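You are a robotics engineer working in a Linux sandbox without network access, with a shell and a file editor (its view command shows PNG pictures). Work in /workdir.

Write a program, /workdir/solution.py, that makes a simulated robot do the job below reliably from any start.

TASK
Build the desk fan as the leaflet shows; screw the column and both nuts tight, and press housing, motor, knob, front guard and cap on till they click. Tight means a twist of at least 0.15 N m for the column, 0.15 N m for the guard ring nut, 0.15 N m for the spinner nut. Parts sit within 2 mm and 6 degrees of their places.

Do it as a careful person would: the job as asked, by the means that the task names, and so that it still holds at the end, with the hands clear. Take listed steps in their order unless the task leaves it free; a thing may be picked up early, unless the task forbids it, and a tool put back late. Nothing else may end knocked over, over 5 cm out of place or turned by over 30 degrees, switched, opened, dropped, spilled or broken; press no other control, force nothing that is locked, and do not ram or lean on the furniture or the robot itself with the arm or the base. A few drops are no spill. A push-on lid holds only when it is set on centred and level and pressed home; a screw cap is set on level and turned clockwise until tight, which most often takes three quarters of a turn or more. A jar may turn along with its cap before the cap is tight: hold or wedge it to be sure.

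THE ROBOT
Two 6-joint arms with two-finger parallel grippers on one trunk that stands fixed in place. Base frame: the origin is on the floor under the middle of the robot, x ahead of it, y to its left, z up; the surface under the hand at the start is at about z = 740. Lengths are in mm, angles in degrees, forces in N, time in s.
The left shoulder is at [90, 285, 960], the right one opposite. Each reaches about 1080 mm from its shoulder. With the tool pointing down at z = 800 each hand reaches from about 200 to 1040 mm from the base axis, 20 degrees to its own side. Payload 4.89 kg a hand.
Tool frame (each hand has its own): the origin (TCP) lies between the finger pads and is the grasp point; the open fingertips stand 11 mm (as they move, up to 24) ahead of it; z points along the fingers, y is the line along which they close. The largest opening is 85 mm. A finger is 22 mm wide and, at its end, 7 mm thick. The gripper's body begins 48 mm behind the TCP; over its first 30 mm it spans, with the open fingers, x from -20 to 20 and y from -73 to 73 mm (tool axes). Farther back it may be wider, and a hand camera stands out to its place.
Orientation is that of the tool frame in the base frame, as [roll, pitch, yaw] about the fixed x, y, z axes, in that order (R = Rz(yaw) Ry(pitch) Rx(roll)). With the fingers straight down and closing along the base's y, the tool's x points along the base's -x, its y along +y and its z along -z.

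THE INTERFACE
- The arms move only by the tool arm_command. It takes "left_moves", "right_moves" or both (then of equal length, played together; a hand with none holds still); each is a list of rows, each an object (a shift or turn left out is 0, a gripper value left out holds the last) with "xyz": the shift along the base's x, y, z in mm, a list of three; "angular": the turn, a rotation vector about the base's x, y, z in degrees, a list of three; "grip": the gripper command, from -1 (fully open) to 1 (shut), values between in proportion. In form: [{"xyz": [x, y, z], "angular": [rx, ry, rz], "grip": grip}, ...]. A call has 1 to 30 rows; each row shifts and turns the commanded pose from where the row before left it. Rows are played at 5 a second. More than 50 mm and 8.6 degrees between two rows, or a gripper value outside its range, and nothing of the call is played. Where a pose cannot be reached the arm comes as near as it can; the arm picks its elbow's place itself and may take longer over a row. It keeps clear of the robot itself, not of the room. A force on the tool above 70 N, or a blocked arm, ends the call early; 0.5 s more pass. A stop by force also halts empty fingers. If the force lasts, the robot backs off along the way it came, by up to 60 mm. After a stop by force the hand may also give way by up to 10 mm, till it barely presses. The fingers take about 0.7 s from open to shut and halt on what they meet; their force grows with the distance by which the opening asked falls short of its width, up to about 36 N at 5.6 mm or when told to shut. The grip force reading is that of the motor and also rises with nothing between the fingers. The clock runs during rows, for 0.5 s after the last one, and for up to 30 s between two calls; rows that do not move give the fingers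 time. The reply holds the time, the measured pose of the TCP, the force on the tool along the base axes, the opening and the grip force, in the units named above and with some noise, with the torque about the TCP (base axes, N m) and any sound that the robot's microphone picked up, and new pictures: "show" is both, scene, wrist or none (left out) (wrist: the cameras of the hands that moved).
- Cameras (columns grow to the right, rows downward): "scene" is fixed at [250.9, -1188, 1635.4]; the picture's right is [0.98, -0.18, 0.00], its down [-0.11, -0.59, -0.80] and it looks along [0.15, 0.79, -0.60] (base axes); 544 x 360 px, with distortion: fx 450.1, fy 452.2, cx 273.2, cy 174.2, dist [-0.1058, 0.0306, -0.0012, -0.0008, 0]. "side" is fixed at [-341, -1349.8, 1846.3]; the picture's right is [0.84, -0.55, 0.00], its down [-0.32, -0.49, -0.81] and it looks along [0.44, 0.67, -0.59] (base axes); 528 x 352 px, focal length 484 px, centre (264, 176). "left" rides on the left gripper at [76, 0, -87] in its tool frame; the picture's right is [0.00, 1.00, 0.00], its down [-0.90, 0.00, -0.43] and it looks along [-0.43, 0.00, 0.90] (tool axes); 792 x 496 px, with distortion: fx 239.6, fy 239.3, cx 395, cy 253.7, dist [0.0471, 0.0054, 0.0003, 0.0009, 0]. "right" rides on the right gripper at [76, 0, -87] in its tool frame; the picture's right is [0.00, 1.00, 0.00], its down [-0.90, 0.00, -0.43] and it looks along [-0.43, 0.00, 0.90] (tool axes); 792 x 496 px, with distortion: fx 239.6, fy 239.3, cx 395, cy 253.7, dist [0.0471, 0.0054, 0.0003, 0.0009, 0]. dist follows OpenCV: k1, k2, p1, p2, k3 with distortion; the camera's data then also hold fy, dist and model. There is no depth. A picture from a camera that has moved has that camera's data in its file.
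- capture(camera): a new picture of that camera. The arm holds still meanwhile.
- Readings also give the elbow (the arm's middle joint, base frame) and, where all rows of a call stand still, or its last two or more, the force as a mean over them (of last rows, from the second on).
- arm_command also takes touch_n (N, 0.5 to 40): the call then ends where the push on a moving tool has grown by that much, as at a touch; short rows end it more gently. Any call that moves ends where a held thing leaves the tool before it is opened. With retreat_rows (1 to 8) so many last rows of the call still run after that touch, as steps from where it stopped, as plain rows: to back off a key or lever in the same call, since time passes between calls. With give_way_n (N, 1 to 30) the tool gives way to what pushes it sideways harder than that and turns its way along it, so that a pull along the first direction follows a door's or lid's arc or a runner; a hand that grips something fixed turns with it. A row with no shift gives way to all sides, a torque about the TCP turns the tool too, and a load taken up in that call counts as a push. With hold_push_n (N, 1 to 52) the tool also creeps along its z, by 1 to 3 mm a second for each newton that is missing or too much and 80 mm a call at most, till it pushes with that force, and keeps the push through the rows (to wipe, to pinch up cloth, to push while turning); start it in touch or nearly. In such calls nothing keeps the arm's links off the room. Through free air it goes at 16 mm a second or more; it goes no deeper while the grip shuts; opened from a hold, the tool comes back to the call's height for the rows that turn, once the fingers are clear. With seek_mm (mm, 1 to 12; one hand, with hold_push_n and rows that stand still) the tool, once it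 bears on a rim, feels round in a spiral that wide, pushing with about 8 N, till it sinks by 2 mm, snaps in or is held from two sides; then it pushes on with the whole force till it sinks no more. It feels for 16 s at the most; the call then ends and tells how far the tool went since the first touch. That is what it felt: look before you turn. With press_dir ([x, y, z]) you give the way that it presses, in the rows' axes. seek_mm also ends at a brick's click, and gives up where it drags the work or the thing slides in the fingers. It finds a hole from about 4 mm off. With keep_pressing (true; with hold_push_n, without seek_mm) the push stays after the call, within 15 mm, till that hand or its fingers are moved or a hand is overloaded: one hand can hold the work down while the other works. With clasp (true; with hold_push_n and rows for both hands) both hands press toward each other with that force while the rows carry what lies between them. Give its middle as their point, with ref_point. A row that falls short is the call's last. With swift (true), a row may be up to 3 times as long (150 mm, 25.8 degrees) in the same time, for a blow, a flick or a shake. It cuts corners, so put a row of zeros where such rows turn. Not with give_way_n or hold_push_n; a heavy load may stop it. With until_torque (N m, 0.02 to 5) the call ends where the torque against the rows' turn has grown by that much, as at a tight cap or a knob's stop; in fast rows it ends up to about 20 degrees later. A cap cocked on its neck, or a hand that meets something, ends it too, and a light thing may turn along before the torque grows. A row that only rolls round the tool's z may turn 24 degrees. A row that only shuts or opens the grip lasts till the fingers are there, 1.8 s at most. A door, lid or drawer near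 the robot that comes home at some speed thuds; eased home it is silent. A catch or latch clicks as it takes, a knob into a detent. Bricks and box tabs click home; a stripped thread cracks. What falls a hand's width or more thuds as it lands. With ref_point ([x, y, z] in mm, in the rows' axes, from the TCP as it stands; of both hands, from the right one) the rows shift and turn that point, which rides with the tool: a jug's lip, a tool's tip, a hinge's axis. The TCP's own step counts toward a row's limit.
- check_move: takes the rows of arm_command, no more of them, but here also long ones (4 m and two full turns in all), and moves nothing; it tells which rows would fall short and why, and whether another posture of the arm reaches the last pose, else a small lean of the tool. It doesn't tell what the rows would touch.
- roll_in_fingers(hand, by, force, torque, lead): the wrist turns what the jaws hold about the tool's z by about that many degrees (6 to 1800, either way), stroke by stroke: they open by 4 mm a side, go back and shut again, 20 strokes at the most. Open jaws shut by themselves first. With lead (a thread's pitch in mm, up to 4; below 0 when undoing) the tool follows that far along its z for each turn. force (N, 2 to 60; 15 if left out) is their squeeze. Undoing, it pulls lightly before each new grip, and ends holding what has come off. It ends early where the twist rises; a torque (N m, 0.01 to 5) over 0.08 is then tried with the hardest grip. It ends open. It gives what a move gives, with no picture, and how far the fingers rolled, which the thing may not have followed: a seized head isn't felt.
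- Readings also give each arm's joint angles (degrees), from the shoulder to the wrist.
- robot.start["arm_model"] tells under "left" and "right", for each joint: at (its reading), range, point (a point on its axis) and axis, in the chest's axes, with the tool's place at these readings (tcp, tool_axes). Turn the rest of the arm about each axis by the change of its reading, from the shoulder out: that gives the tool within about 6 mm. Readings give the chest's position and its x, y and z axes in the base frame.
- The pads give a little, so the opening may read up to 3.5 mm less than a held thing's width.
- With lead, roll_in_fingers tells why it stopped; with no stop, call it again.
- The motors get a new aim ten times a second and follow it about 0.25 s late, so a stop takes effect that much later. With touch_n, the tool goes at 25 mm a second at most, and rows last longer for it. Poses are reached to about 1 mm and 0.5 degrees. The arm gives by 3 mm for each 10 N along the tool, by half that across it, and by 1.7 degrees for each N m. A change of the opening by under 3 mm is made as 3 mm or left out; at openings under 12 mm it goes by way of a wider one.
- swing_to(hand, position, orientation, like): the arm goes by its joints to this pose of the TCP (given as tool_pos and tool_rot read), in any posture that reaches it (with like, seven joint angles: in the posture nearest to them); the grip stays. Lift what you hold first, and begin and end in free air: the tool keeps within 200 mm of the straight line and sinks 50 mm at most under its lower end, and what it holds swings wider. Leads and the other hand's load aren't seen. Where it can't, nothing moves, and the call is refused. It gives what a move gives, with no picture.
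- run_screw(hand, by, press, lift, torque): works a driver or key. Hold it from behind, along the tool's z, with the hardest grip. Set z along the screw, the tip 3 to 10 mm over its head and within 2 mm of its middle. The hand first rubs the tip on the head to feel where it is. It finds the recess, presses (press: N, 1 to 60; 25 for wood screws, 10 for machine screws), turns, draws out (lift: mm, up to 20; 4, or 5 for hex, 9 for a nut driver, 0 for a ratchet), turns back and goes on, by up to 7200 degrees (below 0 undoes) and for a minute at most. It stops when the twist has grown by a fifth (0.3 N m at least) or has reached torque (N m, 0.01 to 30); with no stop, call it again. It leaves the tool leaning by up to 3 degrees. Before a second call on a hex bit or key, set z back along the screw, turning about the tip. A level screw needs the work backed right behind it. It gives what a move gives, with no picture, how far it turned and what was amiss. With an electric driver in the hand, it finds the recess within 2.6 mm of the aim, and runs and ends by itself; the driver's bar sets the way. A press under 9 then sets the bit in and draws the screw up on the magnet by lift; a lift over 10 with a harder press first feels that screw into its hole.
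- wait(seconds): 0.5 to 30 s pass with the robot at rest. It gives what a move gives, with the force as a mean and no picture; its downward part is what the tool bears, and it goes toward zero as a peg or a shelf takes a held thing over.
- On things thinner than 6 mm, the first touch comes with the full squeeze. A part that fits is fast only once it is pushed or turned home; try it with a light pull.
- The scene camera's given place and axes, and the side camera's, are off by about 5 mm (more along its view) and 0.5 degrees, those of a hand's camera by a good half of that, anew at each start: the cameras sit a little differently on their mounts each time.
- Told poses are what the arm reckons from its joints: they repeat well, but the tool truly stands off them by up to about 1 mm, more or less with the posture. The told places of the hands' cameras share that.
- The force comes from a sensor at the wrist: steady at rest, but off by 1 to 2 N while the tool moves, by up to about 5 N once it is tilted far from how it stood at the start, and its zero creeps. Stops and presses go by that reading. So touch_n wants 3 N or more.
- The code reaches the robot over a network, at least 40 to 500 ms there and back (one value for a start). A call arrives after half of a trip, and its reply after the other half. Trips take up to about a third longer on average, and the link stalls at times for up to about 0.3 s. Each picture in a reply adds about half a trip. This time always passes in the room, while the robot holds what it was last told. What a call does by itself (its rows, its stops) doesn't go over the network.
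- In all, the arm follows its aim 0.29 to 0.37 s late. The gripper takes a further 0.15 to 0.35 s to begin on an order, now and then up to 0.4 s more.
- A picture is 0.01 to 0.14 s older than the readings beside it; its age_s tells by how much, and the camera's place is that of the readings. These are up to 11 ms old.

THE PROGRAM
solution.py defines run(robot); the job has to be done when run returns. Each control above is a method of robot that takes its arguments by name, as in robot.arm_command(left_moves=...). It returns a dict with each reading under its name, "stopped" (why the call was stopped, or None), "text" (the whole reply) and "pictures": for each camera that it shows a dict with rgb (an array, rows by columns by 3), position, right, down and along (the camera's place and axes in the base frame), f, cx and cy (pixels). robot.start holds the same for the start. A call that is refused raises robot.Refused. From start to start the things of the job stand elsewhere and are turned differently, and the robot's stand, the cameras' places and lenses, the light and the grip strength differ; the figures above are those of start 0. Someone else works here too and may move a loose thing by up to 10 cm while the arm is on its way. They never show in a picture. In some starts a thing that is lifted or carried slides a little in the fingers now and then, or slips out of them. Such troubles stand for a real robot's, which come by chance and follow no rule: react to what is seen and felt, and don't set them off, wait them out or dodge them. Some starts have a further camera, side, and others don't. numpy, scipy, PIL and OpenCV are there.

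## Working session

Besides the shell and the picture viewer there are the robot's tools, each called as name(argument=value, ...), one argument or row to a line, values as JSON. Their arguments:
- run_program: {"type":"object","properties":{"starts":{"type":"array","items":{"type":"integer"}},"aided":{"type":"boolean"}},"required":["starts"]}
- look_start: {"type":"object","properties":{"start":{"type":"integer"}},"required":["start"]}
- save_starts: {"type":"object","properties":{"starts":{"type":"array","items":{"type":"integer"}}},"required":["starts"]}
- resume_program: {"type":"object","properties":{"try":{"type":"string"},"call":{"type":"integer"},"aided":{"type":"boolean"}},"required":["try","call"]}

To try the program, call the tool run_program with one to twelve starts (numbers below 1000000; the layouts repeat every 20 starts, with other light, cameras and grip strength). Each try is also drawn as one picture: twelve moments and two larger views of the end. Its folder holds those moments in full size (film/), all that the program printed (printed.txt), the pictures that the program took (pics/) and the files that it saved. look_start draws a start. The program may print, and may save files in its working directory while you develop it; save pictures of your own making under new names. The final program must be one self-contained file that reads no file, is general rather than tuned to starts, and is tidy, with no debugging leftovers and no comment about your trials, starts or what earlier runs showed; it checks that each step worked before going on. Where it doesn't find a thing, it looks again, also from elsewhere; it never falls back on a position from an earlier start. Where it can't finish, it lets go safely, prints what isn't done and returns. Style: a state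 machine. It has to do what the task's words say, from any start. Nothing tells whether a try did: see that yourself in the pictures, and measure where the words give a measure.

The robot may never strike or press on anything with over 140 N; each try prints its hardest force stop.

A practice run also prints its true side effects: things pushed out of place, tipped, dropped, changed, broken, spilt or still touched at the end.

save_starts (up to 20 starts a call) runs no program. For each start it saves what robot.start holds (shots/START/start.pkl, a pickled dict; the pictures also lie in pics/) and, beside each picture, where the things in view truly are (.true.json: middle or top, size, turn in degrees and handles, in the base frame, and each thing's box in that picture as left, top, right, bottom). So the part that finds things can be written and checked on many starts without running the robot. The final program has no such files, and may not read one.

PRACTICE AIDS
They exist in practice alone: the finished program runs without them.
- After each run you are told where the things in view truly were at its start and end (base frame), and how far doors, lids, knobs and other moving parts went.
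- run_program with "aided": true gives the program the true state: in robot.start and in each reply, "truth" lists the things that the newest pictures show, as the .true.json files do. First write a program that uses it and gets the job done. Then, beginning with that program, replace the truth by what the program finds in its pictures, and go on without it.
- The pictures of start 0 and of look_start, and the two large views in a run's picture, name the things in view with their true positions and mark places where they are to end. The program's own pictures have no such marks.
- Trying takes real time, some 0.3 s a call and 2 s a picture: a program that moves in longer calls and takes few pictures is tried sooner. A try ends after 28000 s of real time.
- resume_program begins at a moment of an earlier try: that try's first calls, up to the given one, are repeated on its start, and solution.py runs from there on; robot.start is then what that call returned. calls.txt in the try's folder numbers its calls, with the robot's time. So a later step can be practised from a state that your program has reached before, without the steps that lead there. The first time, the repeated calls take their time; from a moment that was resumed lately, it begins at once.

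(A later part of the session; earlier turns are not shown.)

run_program(
  starts=[3,6,10,13,17,8],
  aided=true,
)

```text
start 3: the program ran to its end; ended at 1610 s after 628 calls; force stops 0; side effects: none; picture: runs/060_start3/film.png
truly, at the start (base frame, mm): desk fan base middle [549.0, 34.0, 769.0], turned -14.0 degrees; ballast weight middle [491.0, 219.0, 751.0], turned -168.0 degrees; ballast weight middle [635.0, 438.0, 751.0], turned 157.0 degrees; battery pack middle [678.0, 324.0, 751.0], turned -150.0 degrees; speed switch middle [542.0, 235.0, 759.0], turned -21.0 degrees; base cover middle [724.0, 126.0, 755.0], turned 175.0 degrees; rear guard middle [795.0, 337.0, 760.0], turned -94.0 degrees; propeller middle [743.0, -171.0, 752.0], turned -31.0 degrees; column middle [495.0, 374.0, 754.0], turned 150.0 degrees; speed knob middle [768.0, -14.0, 747.0], turned -102.0 degrees; motor housing middle [566.0, -141.0, 770.0], turned -84.0 degrees; desk fan motor middle [482.0, -163.0, 778.0], turned -53.0 degrees; guard ring nut middle [489.0, -327.0, 746.0], turned -151.0 degrees; spinner nut middle [518.0, -421.0, 749.0], turned -117.0 degrees; front guard middle [718.0, -402.0, 767.0], turned -117.0 degrees; hub cap middle [699.0, 18.0, 747.0], turned -94.0 degrees
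truly, at the end (base frame, mm): desk fan base middle [550.0, 37.0, 769.0], turned -14.0 degrees; ballast weight middle [582.0, 29.0, 755.0], turned 167.0 degrees; ballast weight middle [519.0, 44.0, 755.0], turned 167.0 degrees; battery pack middle [558.0, 68.0, 755.0], turned 166.0 degrees; speed switch middle [542.0, 2.0, 763.0], turned -14.0 degrees; base cover middle [550.0, 37.0, 769.0], turned -13.0 degrees; rear guard middle [795.0, 337.0, 760.0], turned -94.0 degrees; propeller middle [743.0, -171.0, 752.0], turned -31.0 degrees; column middle [495.0, 374.0, 754.0], turned 150.0 degrees; speed knob middle [542.0, 2.0, 782.0], turned -39.0 degrees; motor housing middle [566.0, -141.0, 770.0], turned -84.0 degrees; desk fan motor middle [482.0, -163.0, 778.0], turned -53.0 degrees; guard ring nut middle [489.0, -327.0, 746.0], turned -151.0 degrees; spinner nut middle [518.0, -421.0, 749.0], turned -117.0 degrees; front guard middle [718.0, -402.0, 767.0], turned -117.0 degrees; hub cap middle [640.0, 239.0, 747.0], turned -54.0 degrees
the speed switch does not stand upright in its pocket
prepare: the speed switch does not come to stand within reach
prepare: the speed switch does not come to stand within reach
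not fitted: column, motor housing, motor, rear guard, guard ring nut, propeller, spinner nut, front guard, hub cap

start 6: the program ran to its end; ended at 3451 s after 1349 calls; force stops 0; side effects: none; picture: runs/060_start6/film.png
truly, at the start (base frame, mm): desk fan base middle [718.0, -30.0, 769.0], turned -86.0 degrees; ballast weight middle [573.0, -5.0, 751.0], turned 53.0 degrees; ballast weight middle [643.0, 144.0, 751.0], turned 36.0 degrees; battery pack middle [666.0, 69.0, 751.0], turned -4.0 degrees; speed switch middle [636.0, 301.0, 759.0], turned -144.0 degrees; base cover middle [813.0, 152.0, 755.0], turned -71.0 degrees; rear guard middle [818.0, 344.0, 760.0], turned -86.0 degrees; propeller middle [816.0, -213.0, 752.0], turned 98.0 degrees; column middle [626.0, 235.0, 773.0], turned -50.0 degrees; speed knob middle [866.0, -12.0, 747.0], turned -53.0 degrees; motor housing middle [598.0, -82.0, 770.0], turned -108.0 degrees; desk fan motor middle [576.0, -218.0, 754.0], turned -69.0 degrees; guard ring nut middle [650.0, -258.0, 746.0], turned -115.0 degrees; spinner nut middle [653.0, -362.0, 749.0], turned -68.0 degrees; front guard middle [834.0, -391.0, 767.0], turned -95.0 degrees; hub cap middle [836.0, -101.0, 747.0], turned -68.0 degrees
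truly, at the end (base frame, mm): desk fan base middle [721.0, -28.0, 769.0], turned -86.0 degrees; ballast weight middle [723.0, -60.0, 755.0], turned -86.0 degrees; ballast weight middle [719.0, 4.0, 755.0], turned 94.0 degrees; battery pack middle [753.0, -26.0, 755.0], turned -86.0 degrees; speed switch middle [674.0, -38.0, 766.0], turned 0.0 degrees; base cover middle [813.0, 152.0, 755.0], turned -71.0 degrees; rear guard middle [818.0, 344.0, 760.0], turned -86.0 degrees; propeller middle [816.0, -213.0, 752.0], turned 98.0 degrees; column middle [626.0, 235.0, 773.0], turned -50.0 degrees; speed knob middle [866.0, -12.0, 747.0], turned -53.0 degrees; motor housing middle [598.0, -82.0, 770.0], turned -108.0 degrees; desk fan motor middle [576.0, -218.0, 754.0], turned -69.0 degrees; guard ring nut middle [650.0, -258.0, 746.0], turned -115.0 degrees; spinner nut middle [653.0, -362.0, 749.0], turned -68.0 degrees; front guard middle [834.0, -391.0, 767.0], turned -95.0 degrees; hub cap middle [720.0, -320.0, 747.0], turned -48.0 degrees
the speed switch does not stand upright in its pocket
prepare: the speed switch does not come to stand within reach
prepare: the speed switch does not come to stand within reach
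prepare: the speed switch does not come to stand within reach
prepare: the speed switch does not come to stand within reach
prepare: the speed switch does not come to stand within reach
prepare: the speed switch does not come to stand within reach
prepare: the speed switch does not come to stand within reach
prepare: the speed switch does not come to stand within reach
prepare: the speed switch does not come to stand within reach
prepare: the speed switch does not come to stand within reach
not fitted: speed switch, base cover, speed knob, column, motor housing, motor, rear guard, guard ring nut, propeller, spinner nut, front guard, hub cap

start 10: the program ran to its end; ended at 646 s after 281 calls; force stops 0; side effects: none; picture: runs/060_start10/film.png
truly, at the start (base frame, mm): desk fan base middle [699.0, -8.0, 769.0], turned -88.0 degrees; ballast weight middle [587.0, 56.0, 751.0], turned -63.0 degrees; ballast weight middle [685.0, 455.0, 751.0], turned 62.0 degrees; battery pack middle [545.0, 131.0, 751.0], turned -72.0 degrees; speed switch middle [594.0, 385.0, 759.0], turned -135.0 degrees; base cover middle [738.0, 151.0, 755.0], turned -75.0 degrees; rear guard middle [765.0, 320.0, 760.0], turned -90.0 degrees; propeller middle [807.0, -169.0, 752.0], turned -104.0 degrees; column middle [616.0, 316.0, 754.0], turned -171.0 degrees; speed knob middle [850.0, 13.0, 747.0], turned -62.0 degrees; motor housing middle [628.0, -175.0, 770.0], turned -137.0 degrees; desk fan motor middle [701.0, -128.0, 778.0], turned -67.0 degrees; guard ring nut middle [609.0, -295.0, 746.0], turned -180.0 degrees; spinner nut middle [592.0, -371.0, 749.0], turned -76.0 degrees; front guard middle [808.0, -373.0, 767.0], turned -53.0 degrees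; hub cap middle [841.0, -50.0, 747.0], turned -85.0 degrees
truly, at the end (base frame, mm): desk fan base middle [641.0, -77.0, 769.0], turned -86.0 degrees; ballast weight middle [643.0, -109.0, 755.0], turned 94.0 degrees; battery pack middle [674.0, -75.0, 755.0], turned 94.0 degrees; speed switch middle [605.0, -79.0, 763.0], turned -87.0 degrees; base cover middle [641.0, -77.0, 769.0], turned -86.0 degrees; rear guard middle [765.0, 320.0, 760.0], turned -90.0 degrees; propeller middle [807.0, -169.0, 752.0], turned -104.0 degrees; column middle [616.0, 316.0, 754.0], turned -171.0 degrees; speed knob middle [605.0, -79.0, 782.0], turned -103.0 degrees; motor housing middle [628.0, -175.0, 770.0], turned -137.0 degrees; desk fan motor middle [701.0, -128.0, 778.0], turned -67.0 degrees; guard ring nut middle [609.0, -295.0, 746.0], turned -180.0 degrees; spinner nut middle [592.0, -371.0, 749.0], turned -76.0 degrees; front guard middle [808.0, -373.0, 767.0], turned -53.0 degrees; hub cap middle [841.0, -50.0, 747.0], turned -85.0 degrees
set_up: the fan's base is not where it was
carry: the seat of the battery pack is out of reach
not fitted: column, motor housing, motor, rear guard, guard ring nut, propeller, spinner nut, front guard, hub cap

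start 13: the program ran to its end; ended at 2019 s after 909 calls; force stops 0; side effects: none; picture: runs/060_start13/film.png
truly, at the start (base frame, mm): desk fan base middle [653.0, 106.0, 769.0], turned -158.0 degrees; ballast weight middle [645.0, 453.0, 751.0], turned 120.0 degrees; ballast weight middle [798.0, 435.0, 751.0], turned 118.0 degrees; battery pack middle [738.0, -110.0, 751.0], turned -19.0 degrees; speed switch middle [598.0, 218.0, 759.0], turned -43.0 degrees; base cover middle [843.0, 139.0, 755.0], turned 104.0 degrees; rear guard middle [786.0, 313.0, 760.0], turned -88.0 degrees; propeller middle [835.0, -223.0, 752.0], turned -86.0 degrees; column middle [579.0, 372.0, 773.0], turned -100.0 degrees; speed knob middle [836.0, -41.0, 747.0], turned -56.0 degrees; motor housing middle [622.0, -38.0, 770.0], turned -87.0 degrees; desk fan motor middle [662.0, -244.0, 778.0], turned -91.0 degrees; guard ring nut middle [720.0, -254.0, 746.0], turned -8.0 degrees; spinner nut middle [661.0, -430.0, 749.0], turned -78.0 degrees; front guard middle [798.0, -381.0, 767.0], turned -92.0 degrees; hub cap middle [842.0, -103.0, 747.0], turned -100.0 degrees
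truly, at the end (base frame, mm): desk fan base middle [623.0, 160.0, 769.0], turned -148.0 degrees; ballast weight middle [597.0, 143.0, 755.0], turned -148.0 degrees; ballast weight middle [651.0, 177.0, 755.0], turned -148.0 degrees; battery pack middle [641.0, 132.0, 755.0], turned -148.0 degrees; speed switch middle [604.0, 191.0, 763.0], turned 32.0 degrees; base cover middle [624.0, 161.0, 769.0], turned -144.0 degrees; rear guard middle [786.0, 313.0, 760.0], turned -88.0 degrees; propeller middle [835.0, -223.0, 752.0], turned -86.0 degrees; column middle [579.0, 372.0, 773.0], turned -100.0 degrees; speed knob middle [604.0, 191.0, 782.0], turned -87.0 degrees; motor housing middle [622.0, -38.0, 770.0], turned -87.0 degrees; desk fan motor middle [662.0, -244.0, 778.0], turned -91.0 degrees; guard ring nut middle [720.0, -254.0, 746.0], turned -8.0 degrees; spinner nut middle [661.0, -430.0, 749.0], turned -78.0 degrees; front guard middle [798.0, -381.0, 767.0], turned -92.0 degrees; hub cap middle [842.0, -103.0, 747.0], turned -100.0 degrees
insert: the speed knob does not go into its seat
insert: the speed knob does not go into its seat
insert: the speed knob does not go into its seat
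insert: the speed knob does not go into its seat
insert: the speed knob does not go into its seat
insert: the speed knob does not go into its seat
insert: the speed knob does not go into its seat
insert: the speed knob does not go into its seat
insert: the speed knob does not go into its seat
not fitted: column, motor housing, motor, rear guard, guard ring nut, propeller, spinner nut, front guard, hub cap

start 17: the program ran to its end; ended at 612 s after 254 calls; force stops 0; side effects: none; picture: runs/060_start17/film.png
truly, at the start (base frame, mm): desk fan base middle [675.0, -11.0, 769.0], turned -77.0 degrees; ballast weight middle [532.0, -22.0, 751.0], turned 90.0 degrees; ballast weight middle [532.0, 199.0, 751.0], turned -69.0 degrees; battery pack middle [544.0, 362.0, 751.0], turned 47.0 degrees; speed switch middle [630.0, 301.0, 759.0], turned -152.0 degrees; base cover middle [741.0, 159.0, 755.0], turned -91.0 degrees; rear guard middle [826.0, 354.0, 760.0], turned -66.0 degrees; propeller middle [721.0, -178.0, 752.0], turned -30.0 degrees; column middle [606.0, 358.0, 773.0], turned -53.0 degrees; speed knob middle [780.0, 38.0, 747.0], turned 114.0 degrees; motor housing middle [540.0, -98.0, 770.0], turned -113.0 degrees; desk fan motor middle [591.0, -232.0, 754.0], turned 138.0 degrees; guard ring nut middle [551.0, -331.0, 746.0], turned -83.0 degrees; spinner nut middle [601.0, -407.0, 749.0], turned -114.0 degrees; front guard middle [765.0, -364.0, 767.0], turned -91.0 degrees; hub cap middle [861.0, -24.0, 747.0], turned -80.0 degrees
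truly, at the end (base frame, mm): desk fan base middle [676.0, -10.0, 769.0], turned -77.0 degrees; ballast weight middle [683.0, -41.0, 755.0], turned -78.0 degrees; ballast weight middle [668.0, 22.0, 755.0], turned -77.0 degrees; battery pack middle [708.0, -3.0, 755.0], turned -77.0 degrees; speed switch middle [640.0, -17.0, 764.0], turned 13.0 degrees; base cover middle [675.0, -10.0, 769.0], turned -82.0 degrees; rear guard middle [826.0, 354.0, 760.0], turned -66.0 degrees; propeller middle [721.0, -178.0, 752.0], turned -30.0 degrees; column middle [606.0, 358.0, 773.0], turned -53.0 degrees; speed knob middle [640.0, -16.0, 782.0], turned 104.0 degrees; motor housing middle [540.0, -98.0, 770.0], turned -113.0 degrees; desk fan motor middle [591.0, -232.0, 754.0], turned 138.0 degrees; guard ring nut middle [551.0, -331.0, 746.0], turned -83.0 degrees; spinner nut middle [601.0, -407.0, 749.0], turned -114.0 degrees; front guard middle [765.0, -364.0, 767.0], turned -91.0 degrees; hub cap middle [861.0, -24.0, 747.0], turned -80.0 degrees
the speed switch does not stand upright in its pocket
not fitted: column, motor housing, motor, rear guard, guard ring nut, propeller, spinner nut, front guard, hub cap

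start 8: the program ran to its end; ended at 811 s after 334 calls; force stops 0; side effects: none; picture: runs/060_start8/film.png
truly, at the start (base frame, mm): desk fan base middle [745.0, 35.0, 769.0], turned -90.0 degrees; ballast weight middle [628.0, 190.0, 751.0], turned -100.0 degrees; ballast weight middle [640.0, 138.0, 751.0], turned -94.0 degrees; battery pack middle [651.0, 338.0, 751.0], turned 93.0 degrees; speed switch middle [567.0, 149.0, 759.0], turned -32.0 degrees; base cover middle [810.0, 196.0, 755.0], turned -97.0 degrees; rear guard middle [789.0, 388.0, 760.0], turned 177.0 degrees; propeller middle [832.0, -143.0, 752.0], turned 117.0 degrees; column middle [652.0, 399.0, 773.0], turned -91.0 degrees; speed knob middle [845.0, 64.0, 747.0], turned -97.0 degrees; motor housing middle [621.0, 26.0, 770.0], turned 116.0 degrees; desk fan motor middle [688.0, -166.0, 778.0], turned -90.0 degrees; guard ring nut middle [661.0, -261.0, 746.0], turned -66.0 degrees; spinner nut middle [600.0, -350.0, 749.0], turned -61.0 degrees; front guard middle [802.0, -322.0, 767.0], turned -78.0 degrees; hub cap middle [870.0, -7.0, 747.0], turned -142.0 degrees
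truly, at the end (base frame, mm): desk fan base middle [746.0, 34.0, 769.0], turned -90.0 degrees; ballast weight middle [746.0, 66.0, 755.0], turned -90.0 degrees; ballast weight middle [746.0, 2.0, 755.0], turned 90.0 degrees; battery pack middle [779.0, 34.0, 755.0], turned 90.0 degrees; speed switch middle [710.0, 34.0, 763.0], turned 90.0 degrees; base cover middle [746.0, 34.0, 769.0], turned -89.0 degrees; rear guard middle [789.0, 388.0, 760.0], turned 177.0 degrees; propeller middle [902.0, -207.0, 752.0], turned 116.0 degrees; column middle [652.0, 399.0, 773.0], turned -91.0 degrees; speed knob middle [710.0, 34.0, 782.0], turned -142.0 degrees; motor housing middle [621.0, 26.0, 770.0], turned 116.0 degrees; desk fan motor middle [688.0, -166.0, 778.0], turned -90.0 degrees; guard ring nut middle [661.0, -261.0, 746.0], turned -66.0 degrees; spinner nut middle [600.0, -350.0, 749.0], turned -61.0 degrees; front guard middle [802.0, -322.0, 767.0], turned -78.0 degrees; hub cap middle [607.0, -139.0, 747.0], turned -142.0 degrees
the speed switch does not stand upright in its pocket
not fitted: column, motor housing, motor, rear guard, guard ring nut, propeller, spinner nut, front guard, hub cap
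```

```bash
cd /workdir && for s in 3 6; do echo == $s; grep -v "^      c\|^      check" runs/060_start$s/log.txt | sed -n '/LEAN/,$p' | cut -c1-220 | head -90; done
```

```text
== 3
  LEAN off [-4.6, 1.3, 0.0] h 12.3
[2] advance c151 t349 real 232 
[3] choose c151 t349 real 232 now [([540.0, 0.0, 778.0], 0)]
[3] prepare c151 t349 real 232 
[3] inspect c151 t349 real 232 
    v049 locate battery pack ok at [677.6, 324.2] yaw 120.0 moved 1.3 sup 0.94 sight 1.00 col 0.99/0.00 err [-0.4, 0.2, 0.0] tyaw -150.0 tilt 0 foot 740.0
[3] pick c156 t367 real 239 left battery pack tilt 0 aside None
[3] carry c161 t375 real 243 
[3] insert c164 t381 real 247 
[3] release c170 t394 real 255 h 3.9 (start 4 home 4)
[3] verify c172 t397 real 256 
    v052 locate fan ok at [549.4, 36.2] yaw -13.6 moved 1.7 sup 0.75 sight 0.72 col 0.91/0.00 err [-0.6, 0.2, 0.0] tyaw -14.0 tilt 0 foot 740.0
[3] advance c174 t400 real 258 
[4] choose c174 t400 real 258 now [([558.0, 68.0, 755.0], 0)]
[4] prepare c174 t400 real 258 
[4] inspect c174 t400 real 258 
    v053 locate fan ok at [549.5, 36.3] yaw -13.0 moved 0.2 sup 0.77 sight 0.72 col 0.90/0.00 err [-0.5, 0.3, 0.0] tyaw -14.0 tilt 0 foot 740.0
[4] turn_back c178 t412 real 264 
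[3] study c178 t412 real 264 
    case_058 speed switch 5 views spot [541.0, 1.0, 759.0] FOUND [544.0, 1.0, 765.0] t28 score 0.99 err [-0.4, 0.3, -1.3] tyaw 166.0 tilt 31 foot 744.0
[3] choose c189 t436 real 279 now [([558.0, 68.0, 755.0], 0)]
[3] prepare c189 t436 real 279 
[3] drag c189 t436 real 280 
[3] study c195 t455 real 286 
    case_063 speed switch 5 views spot [540.0, -18.0, 765.0] FOUND [537.0, -9.0, 755.0] t119 score 0.99 err [-6.0, -2.8, -13.4] tyaw -179.0 tilt 42 foot 744.0
[3] choose c206 t479 real 301 
[3] prepare c206 t479 real 301 
[3] drag c206 t479 real 301 
[3] study c214 t509 real 312 
    case_068 speed switch 5 views spot [527.0, -26.0, 755.0] FOUND [539.0, -9.0, 756.0] t116 score 0.92 err [-10.6, -1.5, -10.2] tyaw -174.0 tilt 56 foot 744.0
[3] choose c225 t534 real 328 
[3] prepare c225 t534 real 328 
[3] drag c225 t534 real 328 
[3] study c232 t559 real 338 
    case_073 speed switch 5 views spot [536.0, -29.0, 756.0] FOUND [540.0, -9.0, 755.0] t119 score 0.92 err [-9.8, -0.5, -10.5] tyaw -174.0 tilt 56 foot 744.0
[3] choose c243 t583 real 352 
[3] prepare c243 t583 real 352 
[3] drag c243 t583 real 353 
[3] study c250 t609 real 362 
    case_078 speed switch 5 views spot [537.0, -28.0, 755.0] FOUND [540.0, -9.0, 756.0] t119 score 0.95 err [-10.0, -2.0, -10.4] tyaw -173.0 tilt 56 foot 744.0
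[3] choose c261 t633 real 376 
[3] prepare c261 t633 real 376 
[3] drag c261 t633 real 377 
[3] study c268 t659 real 386 
    case_083 speed switch 5 views spot [536.0, -29.0, 756.0] FOUND [540.0, -8.0, 755.0] t122 score 0.94 err [-10.3, -1.3, -11.3] tyaw -172.0 tilt 56 foot 744.0
[3] choose c279 t683 real 402 
[3] prepare c279 t683 real 402 
[3] drag c279 t683 real 402 
[3] study c286 t709 real 411 
    case_088 speed switch 5 views spot [536.0, -28.0, 755.0] FOUND [540.0, -9.0, 756.0] t120 score 0.97 err [-10.0, -1.6, -10.3] tyaw -171.0 tilt 57 foot 744.0
[3] choose c297 t733 real 426 
[3] prepare c297 t733 real 426 
[3] drag c297 t733 real 426 
[3] study c304 t759 real 439 
    case_093 speed switch 5 views spot [537.0, -28.0, 756.0] FOUND [539.0, -8.0, 755.0] t121 score 0.93 err [-10.5, -1.1, -10.9] tyaw -170.0 tilt 57 foot 744.0
[3] choose c315 t783 real 453 
[3] prepare c315 t783 real 453 
[3] drag c315 t783 real 453 
[3] study c322 t809 real 463 
    case_098 speed switch 5 views spot [536.0, -28.0, 755.0] FOUND [540.0, -10.0, 757.0] t114 score 0.94 err [-10.2, -3.0, -9.3] tyaw -170.0 tilt 57 foot 744.0
[3] choose c333 t833 real 479 
[3] prepare c333 t833 real 479 
  SETBACK the speed switch does not come to stand within reach
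[3] recover c333 t833 real 479 
[3] study c334 t839 real 481 
[3] search c334 t839 real 481 
    stock [('fan', 0, [550.0, 36.0], 0.0), ('switch', 0, [1064.0, 191.0], 0.05), (' cover', 0, [722.0, 127.0], 0.34), ('d knob', 0, [766.0, -13.0], 0.62), ('column', 89, [494.0, 373.0], 0.43), ('ousing', 0, [564.0, -139.
    tile_110 speed switch 4 views spot [510.0, 95.0, 755.0] FOUND [541.0, -11.0, 755.0] t107 score 0.99 err [-9.2, -4.1, -11.0] tyaw -170.0 tilt 57 foot 744.0
    tile_110 speed switch 4 views spot [510.0, -110.0, 755.0] FOUND [540.0, -10.0, 755.0] t108 score 1.23 err [-9.8, -3.0, -11.3] tyaw -170.0 tilt 57 foot 744.0
    tile_110 speed switch 4 views spot [910.0, 95.0, 755.0] FOUND [1012.0, 179.0, 749.0] t91 score 0.46 err [462.4, 186.4, -16.9] tyaw -170.0 tilt 57 foot 744.0
[3] study c363 t893 real 571 
    case_115 speed switch 5 views spot [540.0, -10.0, 755.0] FOUND [539.0, -8.0, 756.0] t118 score 0.98 err [-10.7, -1.4, -10.0] tyaw -170.0 tilt 57 foot 744.0
[3] choose c374 t946 real 594 
[3] prepare c374 t946 real 594 
[3] drag c374 t946 real 594 
[3] study c381 t973 real 604 
    case_120 speed switch 5 views spot [536.0, -28.0, 756.0] FOUND [540.0, -9.0, 756.0] t118 score 0.97 err [-10.4, -1.9, -9.7] tyaw -170.0 tilt 57 foot 744.0
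[3] choose c392 t997 real 620 
[3] prepare c392 t997 real 620 
[3] drag c392 t997 real 620 
[3] study c399 t1023 real 633 
    case_125 speed switch 5 views spot [536.0, -29.0, 756.0] FOUND [539.0, -9.0, 756.0] t117 score 0.96 err [-10.5, -2.2, -9.8] tyaw -169.0 tilt 57 foot 744.0
[3] choose c410 t1047 real 649 
[3] prepare c410 t1047 real 649 
[3] drag c410 t1047 real 649 
[3] study c417 t1073 real 657 
    case_130 speed switch 5 views spot [536.0, -29.0, 756.0] FOUND [539.0, -9.0, 756.0] t116 score 0.93 err [-10.6, -3.3, -9.7] tyaw -169.0 tilt 57 foot 744.0
[3] choose c428 t1097 real 672 
[3] prepare c428 t1097 real 672 
[3] drag c428 t1097 real 672 
== 6
  LEAN off [1.3, 4.3, 0.0] h 12.2
[2] advance c144 t330 real 287 
[3] choose c144 t330 real 287 now [([682.0, -31.0, 777.0], 0)]
[3] prepare c144 t330 real 287 
[3] inspect c144 t330 real 287 
    v044 locate battery pack ok at [666.4, 69.1] yaw 86.2 moved 0.5 sup 0.98 sight 1.00 col 1.00/0.00 err [0.4, 0.1, 0.0] tyaw -4.0 tilt 0 foot 740.0
[3] pick c147 t334 real 289 left battery pack tilt 0 aside None
[3] carry c151 t341 real 292 
    v047 locate fan ok at [721.3, -28.1] yaw -85.7 moved 3.7 sup 0.84 sight 0.85 col 0.99/0.00 err [-0.7, -0.1, 0.0] tyaw -86.0 tilt 0 foot 740.0
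[3] insert c162 t379 real 317 
[3] release c167 t386 real 321 h 4.0 (start 4 home 4)
[3] verify c169 t389 real 322 
    v049 locate fan ok at [720.7, -28.0] yaw -86.2 moved 0.6 sup 0.79 sight 0.81 col 0.99/0.00 err [-0.3, -0.0, 0.0] tyaw -86.0 tilt 0 foot 740.0
[3] advance c171 t392 real 324 
[4] choose c171 t392 real 324 now [([754.0, -26.0, 755.0], 0)]
[4] prepare c171 t392 real 324 
[4] inspect c171 t392 real 324 
    v050 locate fan ok at [720.9, -28.3] yaw -86.3 moved 0.4 sup 0.80 sight 0.81 col 0.99/0.00 err [-0.1, -0.3, 0.0] tyaw -86.0 tilt 0 foot 740.0
[4] turn_back c174 t396 real 327 
[3] study c174 t396 real 327 
    case_055 speed switch 5 views spot [685.0, -31.0, 759.0] FOUND [686.0, -40.0, 762.0] t47 score 1.14 err [-0.3, 2.5, -1.6] tyaw 4.0 tilt 49 foot 744.0
[3] choose c185 t416 real 341 now [([754.0, -26.0, 755.0], 0)]
[3] prepare c185 t416 real 341 
[3] drag c185 t416 real 341 
[3] study c192 t440 real 350 
    case_060 speed switch 5 views spot [666.0, -40.0, 762.0] FOUND [685.0, -34.0, 764.0] t30 score 1.12 err [-0.6, 1.3, -2.0] tyaw 2.0 tilt 29 foot 744.0
[3] choose c203 t462 real 364 
[3] prepare c203 t462 real 364 
[3] drag c203 t462 real 365 
[3] study c210 t488 real 374 
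    case_065 speed switch 5 views spot [665.0, -34.0, 764.0] FOUND [681.0, -34.0, 767.0] t36 score 1.09 err [0.6, 0.7, -1.3] tyaw 4.0 tilt 38 foot 744.0
[3] choose c221 t510 real 388 
[3] prepare c221 t510 real 388 
[3] drag c221 t510 real 388 
[3] study c228 t535 real 398 
    case_070 speed switch 5 views spot [661.0, -34.0, 767.0] FOUND [681.0, -34.0, 767.0] t40 score 1.12 err [0.6, 0.8, -1.3] tyaw 4.0 tilt 39 foot 744.0
[3] choose c239 t558 real 413 
[3] prepare c239 t558 real 413 
[3] drag c239 t558 real 413 
[3] study c246 t582 real 426 
    case_075 speed switch 5 views spot [661.0, -34.0, 767.0] FOUND [681.0, -34.0, 767.0] t40 score 1.09 err [0.6, 1.7, -1.0] tyaw 2.0 tilt 40 foot 744.0
[3] choose c257 t605 real 443 
[3] prepare c257 t605 real 443 
[3] drag c257 t605 real 444 
[3] study c264 t629 real 451 
    case_080 speed switch 5 views spot [662.0, -41.0, 767.0] FOUND [681.0, -40.0, 764.0] t52 score 1.07 err [0.9, 2.1, -2.0] tyaw -1.0 tilt 56 foot 744.0
[3] choose c275 t652 real 466 
[3] prepare c275 t652 real 466 
[3] drag c275 t652 real 466 
[3] study c282 t676 real 476 
    case_085 speed switch 5 views spot [661.0, -40.0, 764.0] FOUND [681.0, -40.0, 765.0] t52 score 1.04 err [1.2, 2.3, -1.2] tyaw 0.0 tilt 56 foot 744.0
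[3] choose c293 t699 real 494 
[3] prepare c293 t699 real 494 
[3] drag c293 t699 real 494 
[3] study c300 t724 real 504 
    case_090 speed switch 5 views spot [661.0, -40.0, 765.0] FOUND [675.0, -37.0, 765.0] t54 score 1.09 err [1.4, 1.4, -1.1] tyaw 4.0 tilt 56 foot 744.0
[3] choose c311 t746 real 523 
[3] prepare c311 t746 real 523 
[3] drag c311 t746 real 523 
[3] study c318 t771 real 533 
    case_095 speed switch 5 views spot [655.0, -37.0, 765.0] FOUND [676.0, -37.0, 765.0] t53 score 1.15 err [1.7, 2.0, -1.3] tyaw 5.0 tilt 57 foot 744.0
[3] choose c329 t794 real 549 
[3] prepare c329 t794 real 549 
  SETBACK the speed switch does not come to stand within reach
[3] recover c329 t794 real 549 
[3] study c330 t800 real 551 
[3] search c330 t800 real 551 
    stock [('fan', 0, [721.0, -28.0], 0.0), (' cover', 0, [812.0, 151.0], 0.37), ('d knob', 0, [864.0, -13.0], 0.47), ('column', 0, [626.0, 235.0], 0.4), ('ousing', 0, [598.0, -83.0], 0.85), ('motor', 89, [572.0, -181.0]
    tile_107 motor 4 views spot [610.0, -120.0, 755.0] FOUND [576.0, -219.0, 754.0] t89 score 0.93 err [-0.0, -1.0, -0.3] tyaw -69.0 tilt 90 foot 740.0
    tile_107 motor 4 views spot [610.0, -325.0, 755.0] FOUND [576.0, -219.0, 753.0] t90 score 0.96 err [0.2, -0.8, -1.0] tyaw -69.0 tilt 90 foot 740.0
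    tile_107 motor 4 views spot [610.0, -530.0, 755.0] FOUND [645.0, -637.0, 791.0] t131 score 0.46 err [68.7, -419.2, 37.1] tyaw -69.0 tilt 90 foot 740.0
    tile_107 motor 4 views spot [810.0, 85.0, 755.0] FOUND [912.0, -22.0, 770.0] t126 score 0.54 err [335.6, 196.4, 15.8] tyaw -69.0 tilt 90 foot 740.0
    tile_107 motor 4 views spot [810.0, -120.0, 755.0] FOUND [936.0, -199.0, 780.0] t10 score 0.64 err [359.9, 19.2, 26.3] tyaw -69.0 tilt 90 foot 740.0
    tile_107 motor 4 views spot [810.0, -325.0, 755.0] FOUND [953.0, -217.0, 764.0] t79 score 0.57 err [377.4, 0.8, 9.6] tyaw -69.0 tilt 90 foot 740.0
    tile_107 motor 4 views spot [1010.0, 290.0, 755.0] FOUND [989.0, 196.0, 808.0] t47 score 0.46 err [412.6, 413.6, 53.5] tyaw -69.0 tilt 90 foot 740.0
    tile_107 motor 4 views spot [1010.0, 85.0, 755.0] FOUND [946.0, 118.0, 762.0] t93 score 0.53 err [369.5, 335.7, 7.7] tyaw -69.0 tilt 90 foot 740.0
    tile_107 motor 4 views spot [1010.0, -120.0, 755.0] FOUND [958.0, -217.0, 758.0] t83 score 0.64 err [382.2, 1.1, 3.9] tyaw -69.0 tilt 90 foot 740.0
    tile_107 motor 4 views spot [1010.0, -325.0, 755.0] FOUND [944.0, -199.0, 776.0] t50 score 0.71 err [367.8, 18.7, 22.1] tyaw -69.0 tilt 90 foot 740.0
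    tile_107 speed switch 4 views spot [610.0, 85.0, 755.0] FOUND [672.0, -32.0, 755.0] t119 score 1.14 err [-1.6, 7.0, -11.4] tyaw 5.0 tilt 57 foot 744.0
    tile_107 speed switch 4 views spot [610.0, -120.0, 755.0] FOUND [684.0, -27.0, 754.0] t130 score 0.94 err [10.0, 12.3, -11.6] tyaw 5.0 tilt 57 foot 744.0
    tile_107 speed switch 4 views spot [810.0, 85.0, 755.0] FOUND [682.0, -38.0, 756.0] t127 score 1.00 err [7.8, 1.2, -9.8] tyaw 5.0 tilt 57 foot 744.0
    tile_107 speed switch 4 views spot [810.0, -120.0, 755.0] FOUND [683.0, -27.0, 754.0] t132 score 1.00 err [9.2, 12.2, -11.8] tyaw 5.0 tilt 57 foot 744.0
[3] study c359 t848 real 686 
    case_112 speed switch 5 views spot [672.0, -32.0, 755.0] FOUND [676.0, -37.0, 765.0] t54 score 1.09 err [1.6, 1.8, -1.0] tyaw 5.0 tilt 57 foot 744.0
[3] choose c370 t900 real 707 
[3] prepare c370 t900 real 707 
[3] drag c370 t900 real 707 
[3] study c377 t924 real 716 
    case_117 speed switch 5 views spot [656.0, -37.0, 765.0] FOUND [676.0, -37.0, 765.0] t54 score 1.13 err [2.1, 1.9, -0.9] tyaw 5.0 tilt 58 foot 744.0
[3] choose c388 t947 real 732 
```

```bash
cd /workdir && sed -n 420,620p <(cat src/d_arm.py src/e_plan.py)
```

```text
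        At best the tool points down at this yaw, and the camera looks so far aslant toward the fingers.
        """
        sight = turn([0, -slant, 0]) @ UP
        yaws = yaw + np.array(sorted(range(-spread, spread + 1, 20), key=abs))
        for tilt, more in ((0, 0), (0, 35), (0, 80), (20, 20), (40, 30), (0, 150), (40, 110)):
            for angle, sign in product(yaws, (1, -1) if tilt else (1,)):
                axes = fingers_down(spot, angle, sign * tilt).axes
                pose = Pose(spot - axes @ (CAMERA_IN_TOOL + (distance + more) * sight), axes)
                if (axes[2] @ sight < -0.6 and self.hand_clearance([pose], arm.gap, arm.load) > 14
                        and self.can_reach(arm, [pose, pose.raised(20)]) and self.way_out(pose, arm.gap, arm.load)):
                    yield pose

    # -- grasps

    def openings(self, thing, on_part, width):
        """For poses of the tool on a thing: the opening to go there with, and a cost (endless where none is free)."""
        picks = thing.pose @ on_part
        gaps, costs = np.zeros(len(picks.at)), np.full(len(picks.at), np.inf)
        shut = hand_at(picks, width)
        open_yet = (self.clearance(shut, [thing], False) > 1) & ((shut[..., 2] - shut[..., 3]).min(-1) > TABLE + 1.4)
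        for extra in (16, 9):
            gap, chosen = min(width + extra, FULL_GAP), np.flatnonzero(open_yet)
            balls = np.concatenate([hand_at(backed_off(picks[chosen], back), gap) for back in (0, 12, 25, 45)], 1)
            free = self.clearance(balls, [thing], False)
            good = (free > 2) & ((thing.distance(balls[..., :3]) - balls[..., 3]).min(-1) > 1)
            gaps[chosen[good]], open_yet[chosen[good]] = gap, False
            costs[chosen[good]] = 2 * (16 - extra) + 3 * np.maximum(10 - free[good], 0)
        return gaps, costs

    def fitting_grasps(self, thing):
        on_part, width = fitting_grips(thing.kind), thing.kind.grip.width
        gaps, costs = self.openings(thing, on_part, width)
        return [Grasp(costs[k], Load(thing.kind, on_part[k].inverse(), width), gaps[k], thing.pose @ on_part[k])
                for k in np.flatnonzero(gaps)]

    def tidying_grasps(self, thing):
        """Grasps on a thing that lies anyhow, by which it can be set down as nearly upright as may be."""
        kind, up, found = thing.kind, thing.pose.axes[2], []
        for width, way, contact in pinches(kind, up):
            if abs(way @ up) > 0.5:
                continue
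            stances = stances_after(kind, way)
            for lean, facing in product((0, -14, 14, -27, 27, -38, 38, -45, 45, -52, 52), (1, -1)):
                approach = turn(lean * way) @ unit(way * (way @ up) - up)
                on_part, bite = pinching(width, facing * way, contact, approach)
                shut = hand_at(on_part, width)
                bite[(kind.distance(shut[..., :3]) - shut[..., 3]).min(-1) < -1.2] = 0
                ends = {}
                for number, (then_up, most) in enumerate(stances):
                    height = (shut[..., :3] @ then_up - shut[..., 3]).min(-1) - (kind.hull @ then_up).min()
                    tilt = angle_between(-approach, then_up)
                    if tilt < most:
                        cost = 200 * (1 - then_up[2]) + tilt ** 2 / 100
                        ends[number] = np.where((height > 1.4) & (bite > 3), cost, np.inf)
                if not ends:
                    continue
                gaps, costs = self.openings(thing, on_part, width)
                pads = on_part.at + (tip_ahead(width) - 7) * approach
                costs += (angle_between(-approach, up) ** 2 / 100 + 60 * abs(way @ up) + 6 * np.maximum(8 - bite, 0)
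                          + 0.5 * np.linalg.norm(pads - contact.mean(0), axis=1))
                for number, then in ends.items():
                    k = np.argmin(costs + then)
                    if np.isfinite(costs[k] + then[k]):
                        found.append(Grasp(costs[k] + then[k], Load(kind, on_part[k].inverse(), width), gaps[k],
                                           thing.pose @ on_part[k], stances[number][0]))
        return found

    def reachable(self, grasps, thing, arms):
        """The grasps that one of the arms can make, each with its arm, the best first."""
        def cost(option):
            arm, grasp = option
            swing, *likeness = (length(rotation_vector(grasp.pick.axes @ pose.axes.T))
                                for pose in [arm.pose, *self.shunned])
            return grasp.cost + swing / 30 + 40 * arms.index(arm) + sum(3 * max(40 - angle, 0) for angle in likeness)

        arms = [arm for arm in arms if length((thing.middle - arm.points[0])[:2]) < 1150]
        for arm, grasp in sorted(product(arms, grasps), key=cost):
            out = self.way_out(grasp.pick, grasp.load.width, grasp.load, [thing])
            if out and self.can_reach(arm, [backed_off(grasp.pick, 45), grasp.pick, out.raised(60)]):
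                yield arm, grasp

    def seat_for(self, arm, load, step, near):
        """The tool's pose that puts the load into its seat, turned as little as need be from near."""
        seat = self.fan.pose @ step.seat(step.home)
        puts = [seat.spun(spin) @ load.held.inverse() for spin in range(0, 360, 360 if step.kind.period else 15)]
        wrist = arm.solve(near)

        def cost(put):
            cramped = max(3 - self.hand_clearance([put], load.width + 6), 0)
            joints = arm.solve(put)
            return np.inf if joints is None else 400 * round(cramped) + (0 if wrist is None else abs(joints - wrist)[5])

        for put in sorted(puts, key=cost):
            tools = [put.raised(8), put.raised(step.entry - step.home + 30)]
            if self.hand_clearance(tools, load.width + 10, None, [self.fan]) > 4 and self.can_reach(arm, tools):
                return put
        return None

    def spot_for(self, arm, load, up, near, without=()):
        """The load, this way up, on a free and handy place of the table near a pose of the tool; or None."""
        rest, fan = load.kind.resting(up), self.fan_for(load.kind)
        spots = np.array(list(product(np.arange(40, 460, 20) + self.room.front, range(-480, 481, 20), [TABLE + 10])))
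        free = np.min([self.room.distance(spots) - 50, spots[:, 0] - self.room.front - 10,
                       np.linalg.norm((spots - fan.middle)[:, :2], axis=1) - fan.kind.reach - 0.3 * fan.kind.height]
                      + [np.linalg.norm(spots[:, None, :2] - thing.hull()[:, :2], axis=-1).min(1)
                         for thing in self.things(without)], axis=0)
        free -= np.linalg.norm(rest.place(load.kind.hull)[:, :2], axis=1).max()
        reach = np.linalg.norm((spots - arm.points[0])[:, :2], axis=1)
        cost = np.linalg.norm(spots - near.at, axis=1) - 8 * np.minimum(free, 45)
        usable = np.flatnonzero((free > 14) & (reach > 380) & (reach < 760))
        handy = (k for k in usable[np.argsort(cost[usable])]
                 if self.can_reach(arm, [fingers_down(spots[k] + (0, y, 20), 0) for y in (-30, 30)]))
        wrist = arm.solve(near, spare=-1)
        for k in islice(handy, 0, 45, 3):
            options = []
            for yaw in range(0, 360, 20):
                pose = upright(*spots[k, :2], TABLE, yaw) @ rest
                put = pose @ load.held.inverse()
                tools = [put.raised(8), backed_off(put, 50), put.raised(50)]
                top = np.degrees(np.arctan2(*pose.axes[1::-1, 2]))
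                righting = (fingers_down(put.at, top + flip, tilt) for flip, tilt in ((0, 45), (180, -45)))
                can_right = (self.can_reach(arm, [tool, backed_off(tool, 50)]) for tool in righting)
                if (self.hand_clearance(tools, load.width + 14, None, without) > 6 and self.can_reach(arm, tools)
                        and (abs(up[2]) > 0.5 or any(can_right))):
                    options.append((0 if wrist is None else np.abs(arm.solve(tools[0]) - wrist).max(), yaw, pose))
            if options:
                return Thing(load.kind, min(options)[2])
        return None

    def fitting_plans(self, thing, step, arms):
        """Ways to get the standing part into the fan."""
        for arm, grasp in self.reachable(self.fitting_grasps(thing), thing, arms):
            put = self.seat_for(arm, grasp.load, step, grasp.pick)
            if put:
                yield Plan(arm, thing, grasp.load, grasp.gap, grasp.pick, put)

    def in_the_way(self, thing, step):
        """A loose part beside the fan but for which the standing part could be fitted, or None."""
        seat, trial = self.fan.pose.place(step.seat(step.home).at), copy(self)
        near = [other for other in self.loose if other is not thing and other.distance(seat) < 90]
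        for other in near and [None, *sorted(near, key=lambda other: other.distance(seat))]:
            trial.loose = [kept for kept in trial.loose if kept is not other]
            if any(trial.fitting_plans(thing, step, self.arms)):
                return other
        return None

    def soon_overhung(self, step):
        """A standing part of a later step that can be moved now, but not be fitted from beside the grown fan."""
        trial = copy(self)
        for other in self.loose:
            turn_of = KINDS.index(other.kind)
            if other.stands and other.kind is not step.kind and length(other.middle - self.fan.middle) < 170:
                trial.fan = self.fan_for(other.kind)
                trial.loose = [kept for kept in self.loose if KINDS.index(kept.kind) >= turn_of]
                if (not any(trial.fitting_plans(other, STEPS[turn_of], self.arms))
                        and any(self.plans(other, step, self.arms))):
                    return other
        return None

    def plans(self, thing, step, arms):
        """Ways to get the part into the fan, or else to a better place or stance."""
        if thing.stands and thing.kind is step.kind:
            yield from self.fitting_plans(thing, step, arms)
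        for arm, grasp in islice(self.reachable(self.tidying_grasps(thing), thing, arms), 8):
            aside = self.spot_for(arm, grasp.load, grasp.up, grasp.pick, [thing])
            if aside:
                yield Plan(arm, thing, grasp.load, grasp.gap, grasp.pick, aside.pose @ grasp.load.held.inverse(), aside)

    def drags(self, thing, arms):
        """Ways to draw a part toward free table with shut fingertips on its top: the arm, its pose, its shift."""
        hull = np.c_[thing.hull(), np.zeros(len(thing.kind.hull))]
        shifts = [shift for shift in (40 * turn_z(angle)[0] for angle in range(0, 360, 20))
                  if self.room.holds(thing.middle + shift, 20)]
        shifts.sort(key=lambda shift: -sum(min(self.clearance(hull + (*share * shift, 0), [thing], False), 25)
                                           for share in (0.3, 0.6, 1)))
        top = np.r_[thing.middle[:2], hull[:, 2].max()]
        for tilt, shift, arm, yaw in product((0, 25, -25, 45, -45), shifts[:4], arms, range(0, 360, 30)):
            tool = fingers_down(top, yaw, tilt) @ upright(11 * np.sign(tilt), 0, -tip_ahead(0))
            tools = [tool.raised(20), tool, tool.shifted(shift), tool.shifted(shift).raised(20)]
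            if (self.hand_clearance(tools, 0, None, [thing]) > 2 and self.can_reach(arm, tools)
                    and self.way_out(tools[0], 0)):
                yield arm, tool, shift

    def plans_in_seat(self, thing, seat, arms):
        """Ways to take hold of a part that sits in its seat but is not home."""
        for arm, grasp in self.reachable(self.fitting_grasps(thing), thing, arms):
            put = seat @ grasp.load.held.inverse()
            yield Plan(arm, thing, grasp.load, grasp.gap, grasp.pick, put, in_seat=True)
```

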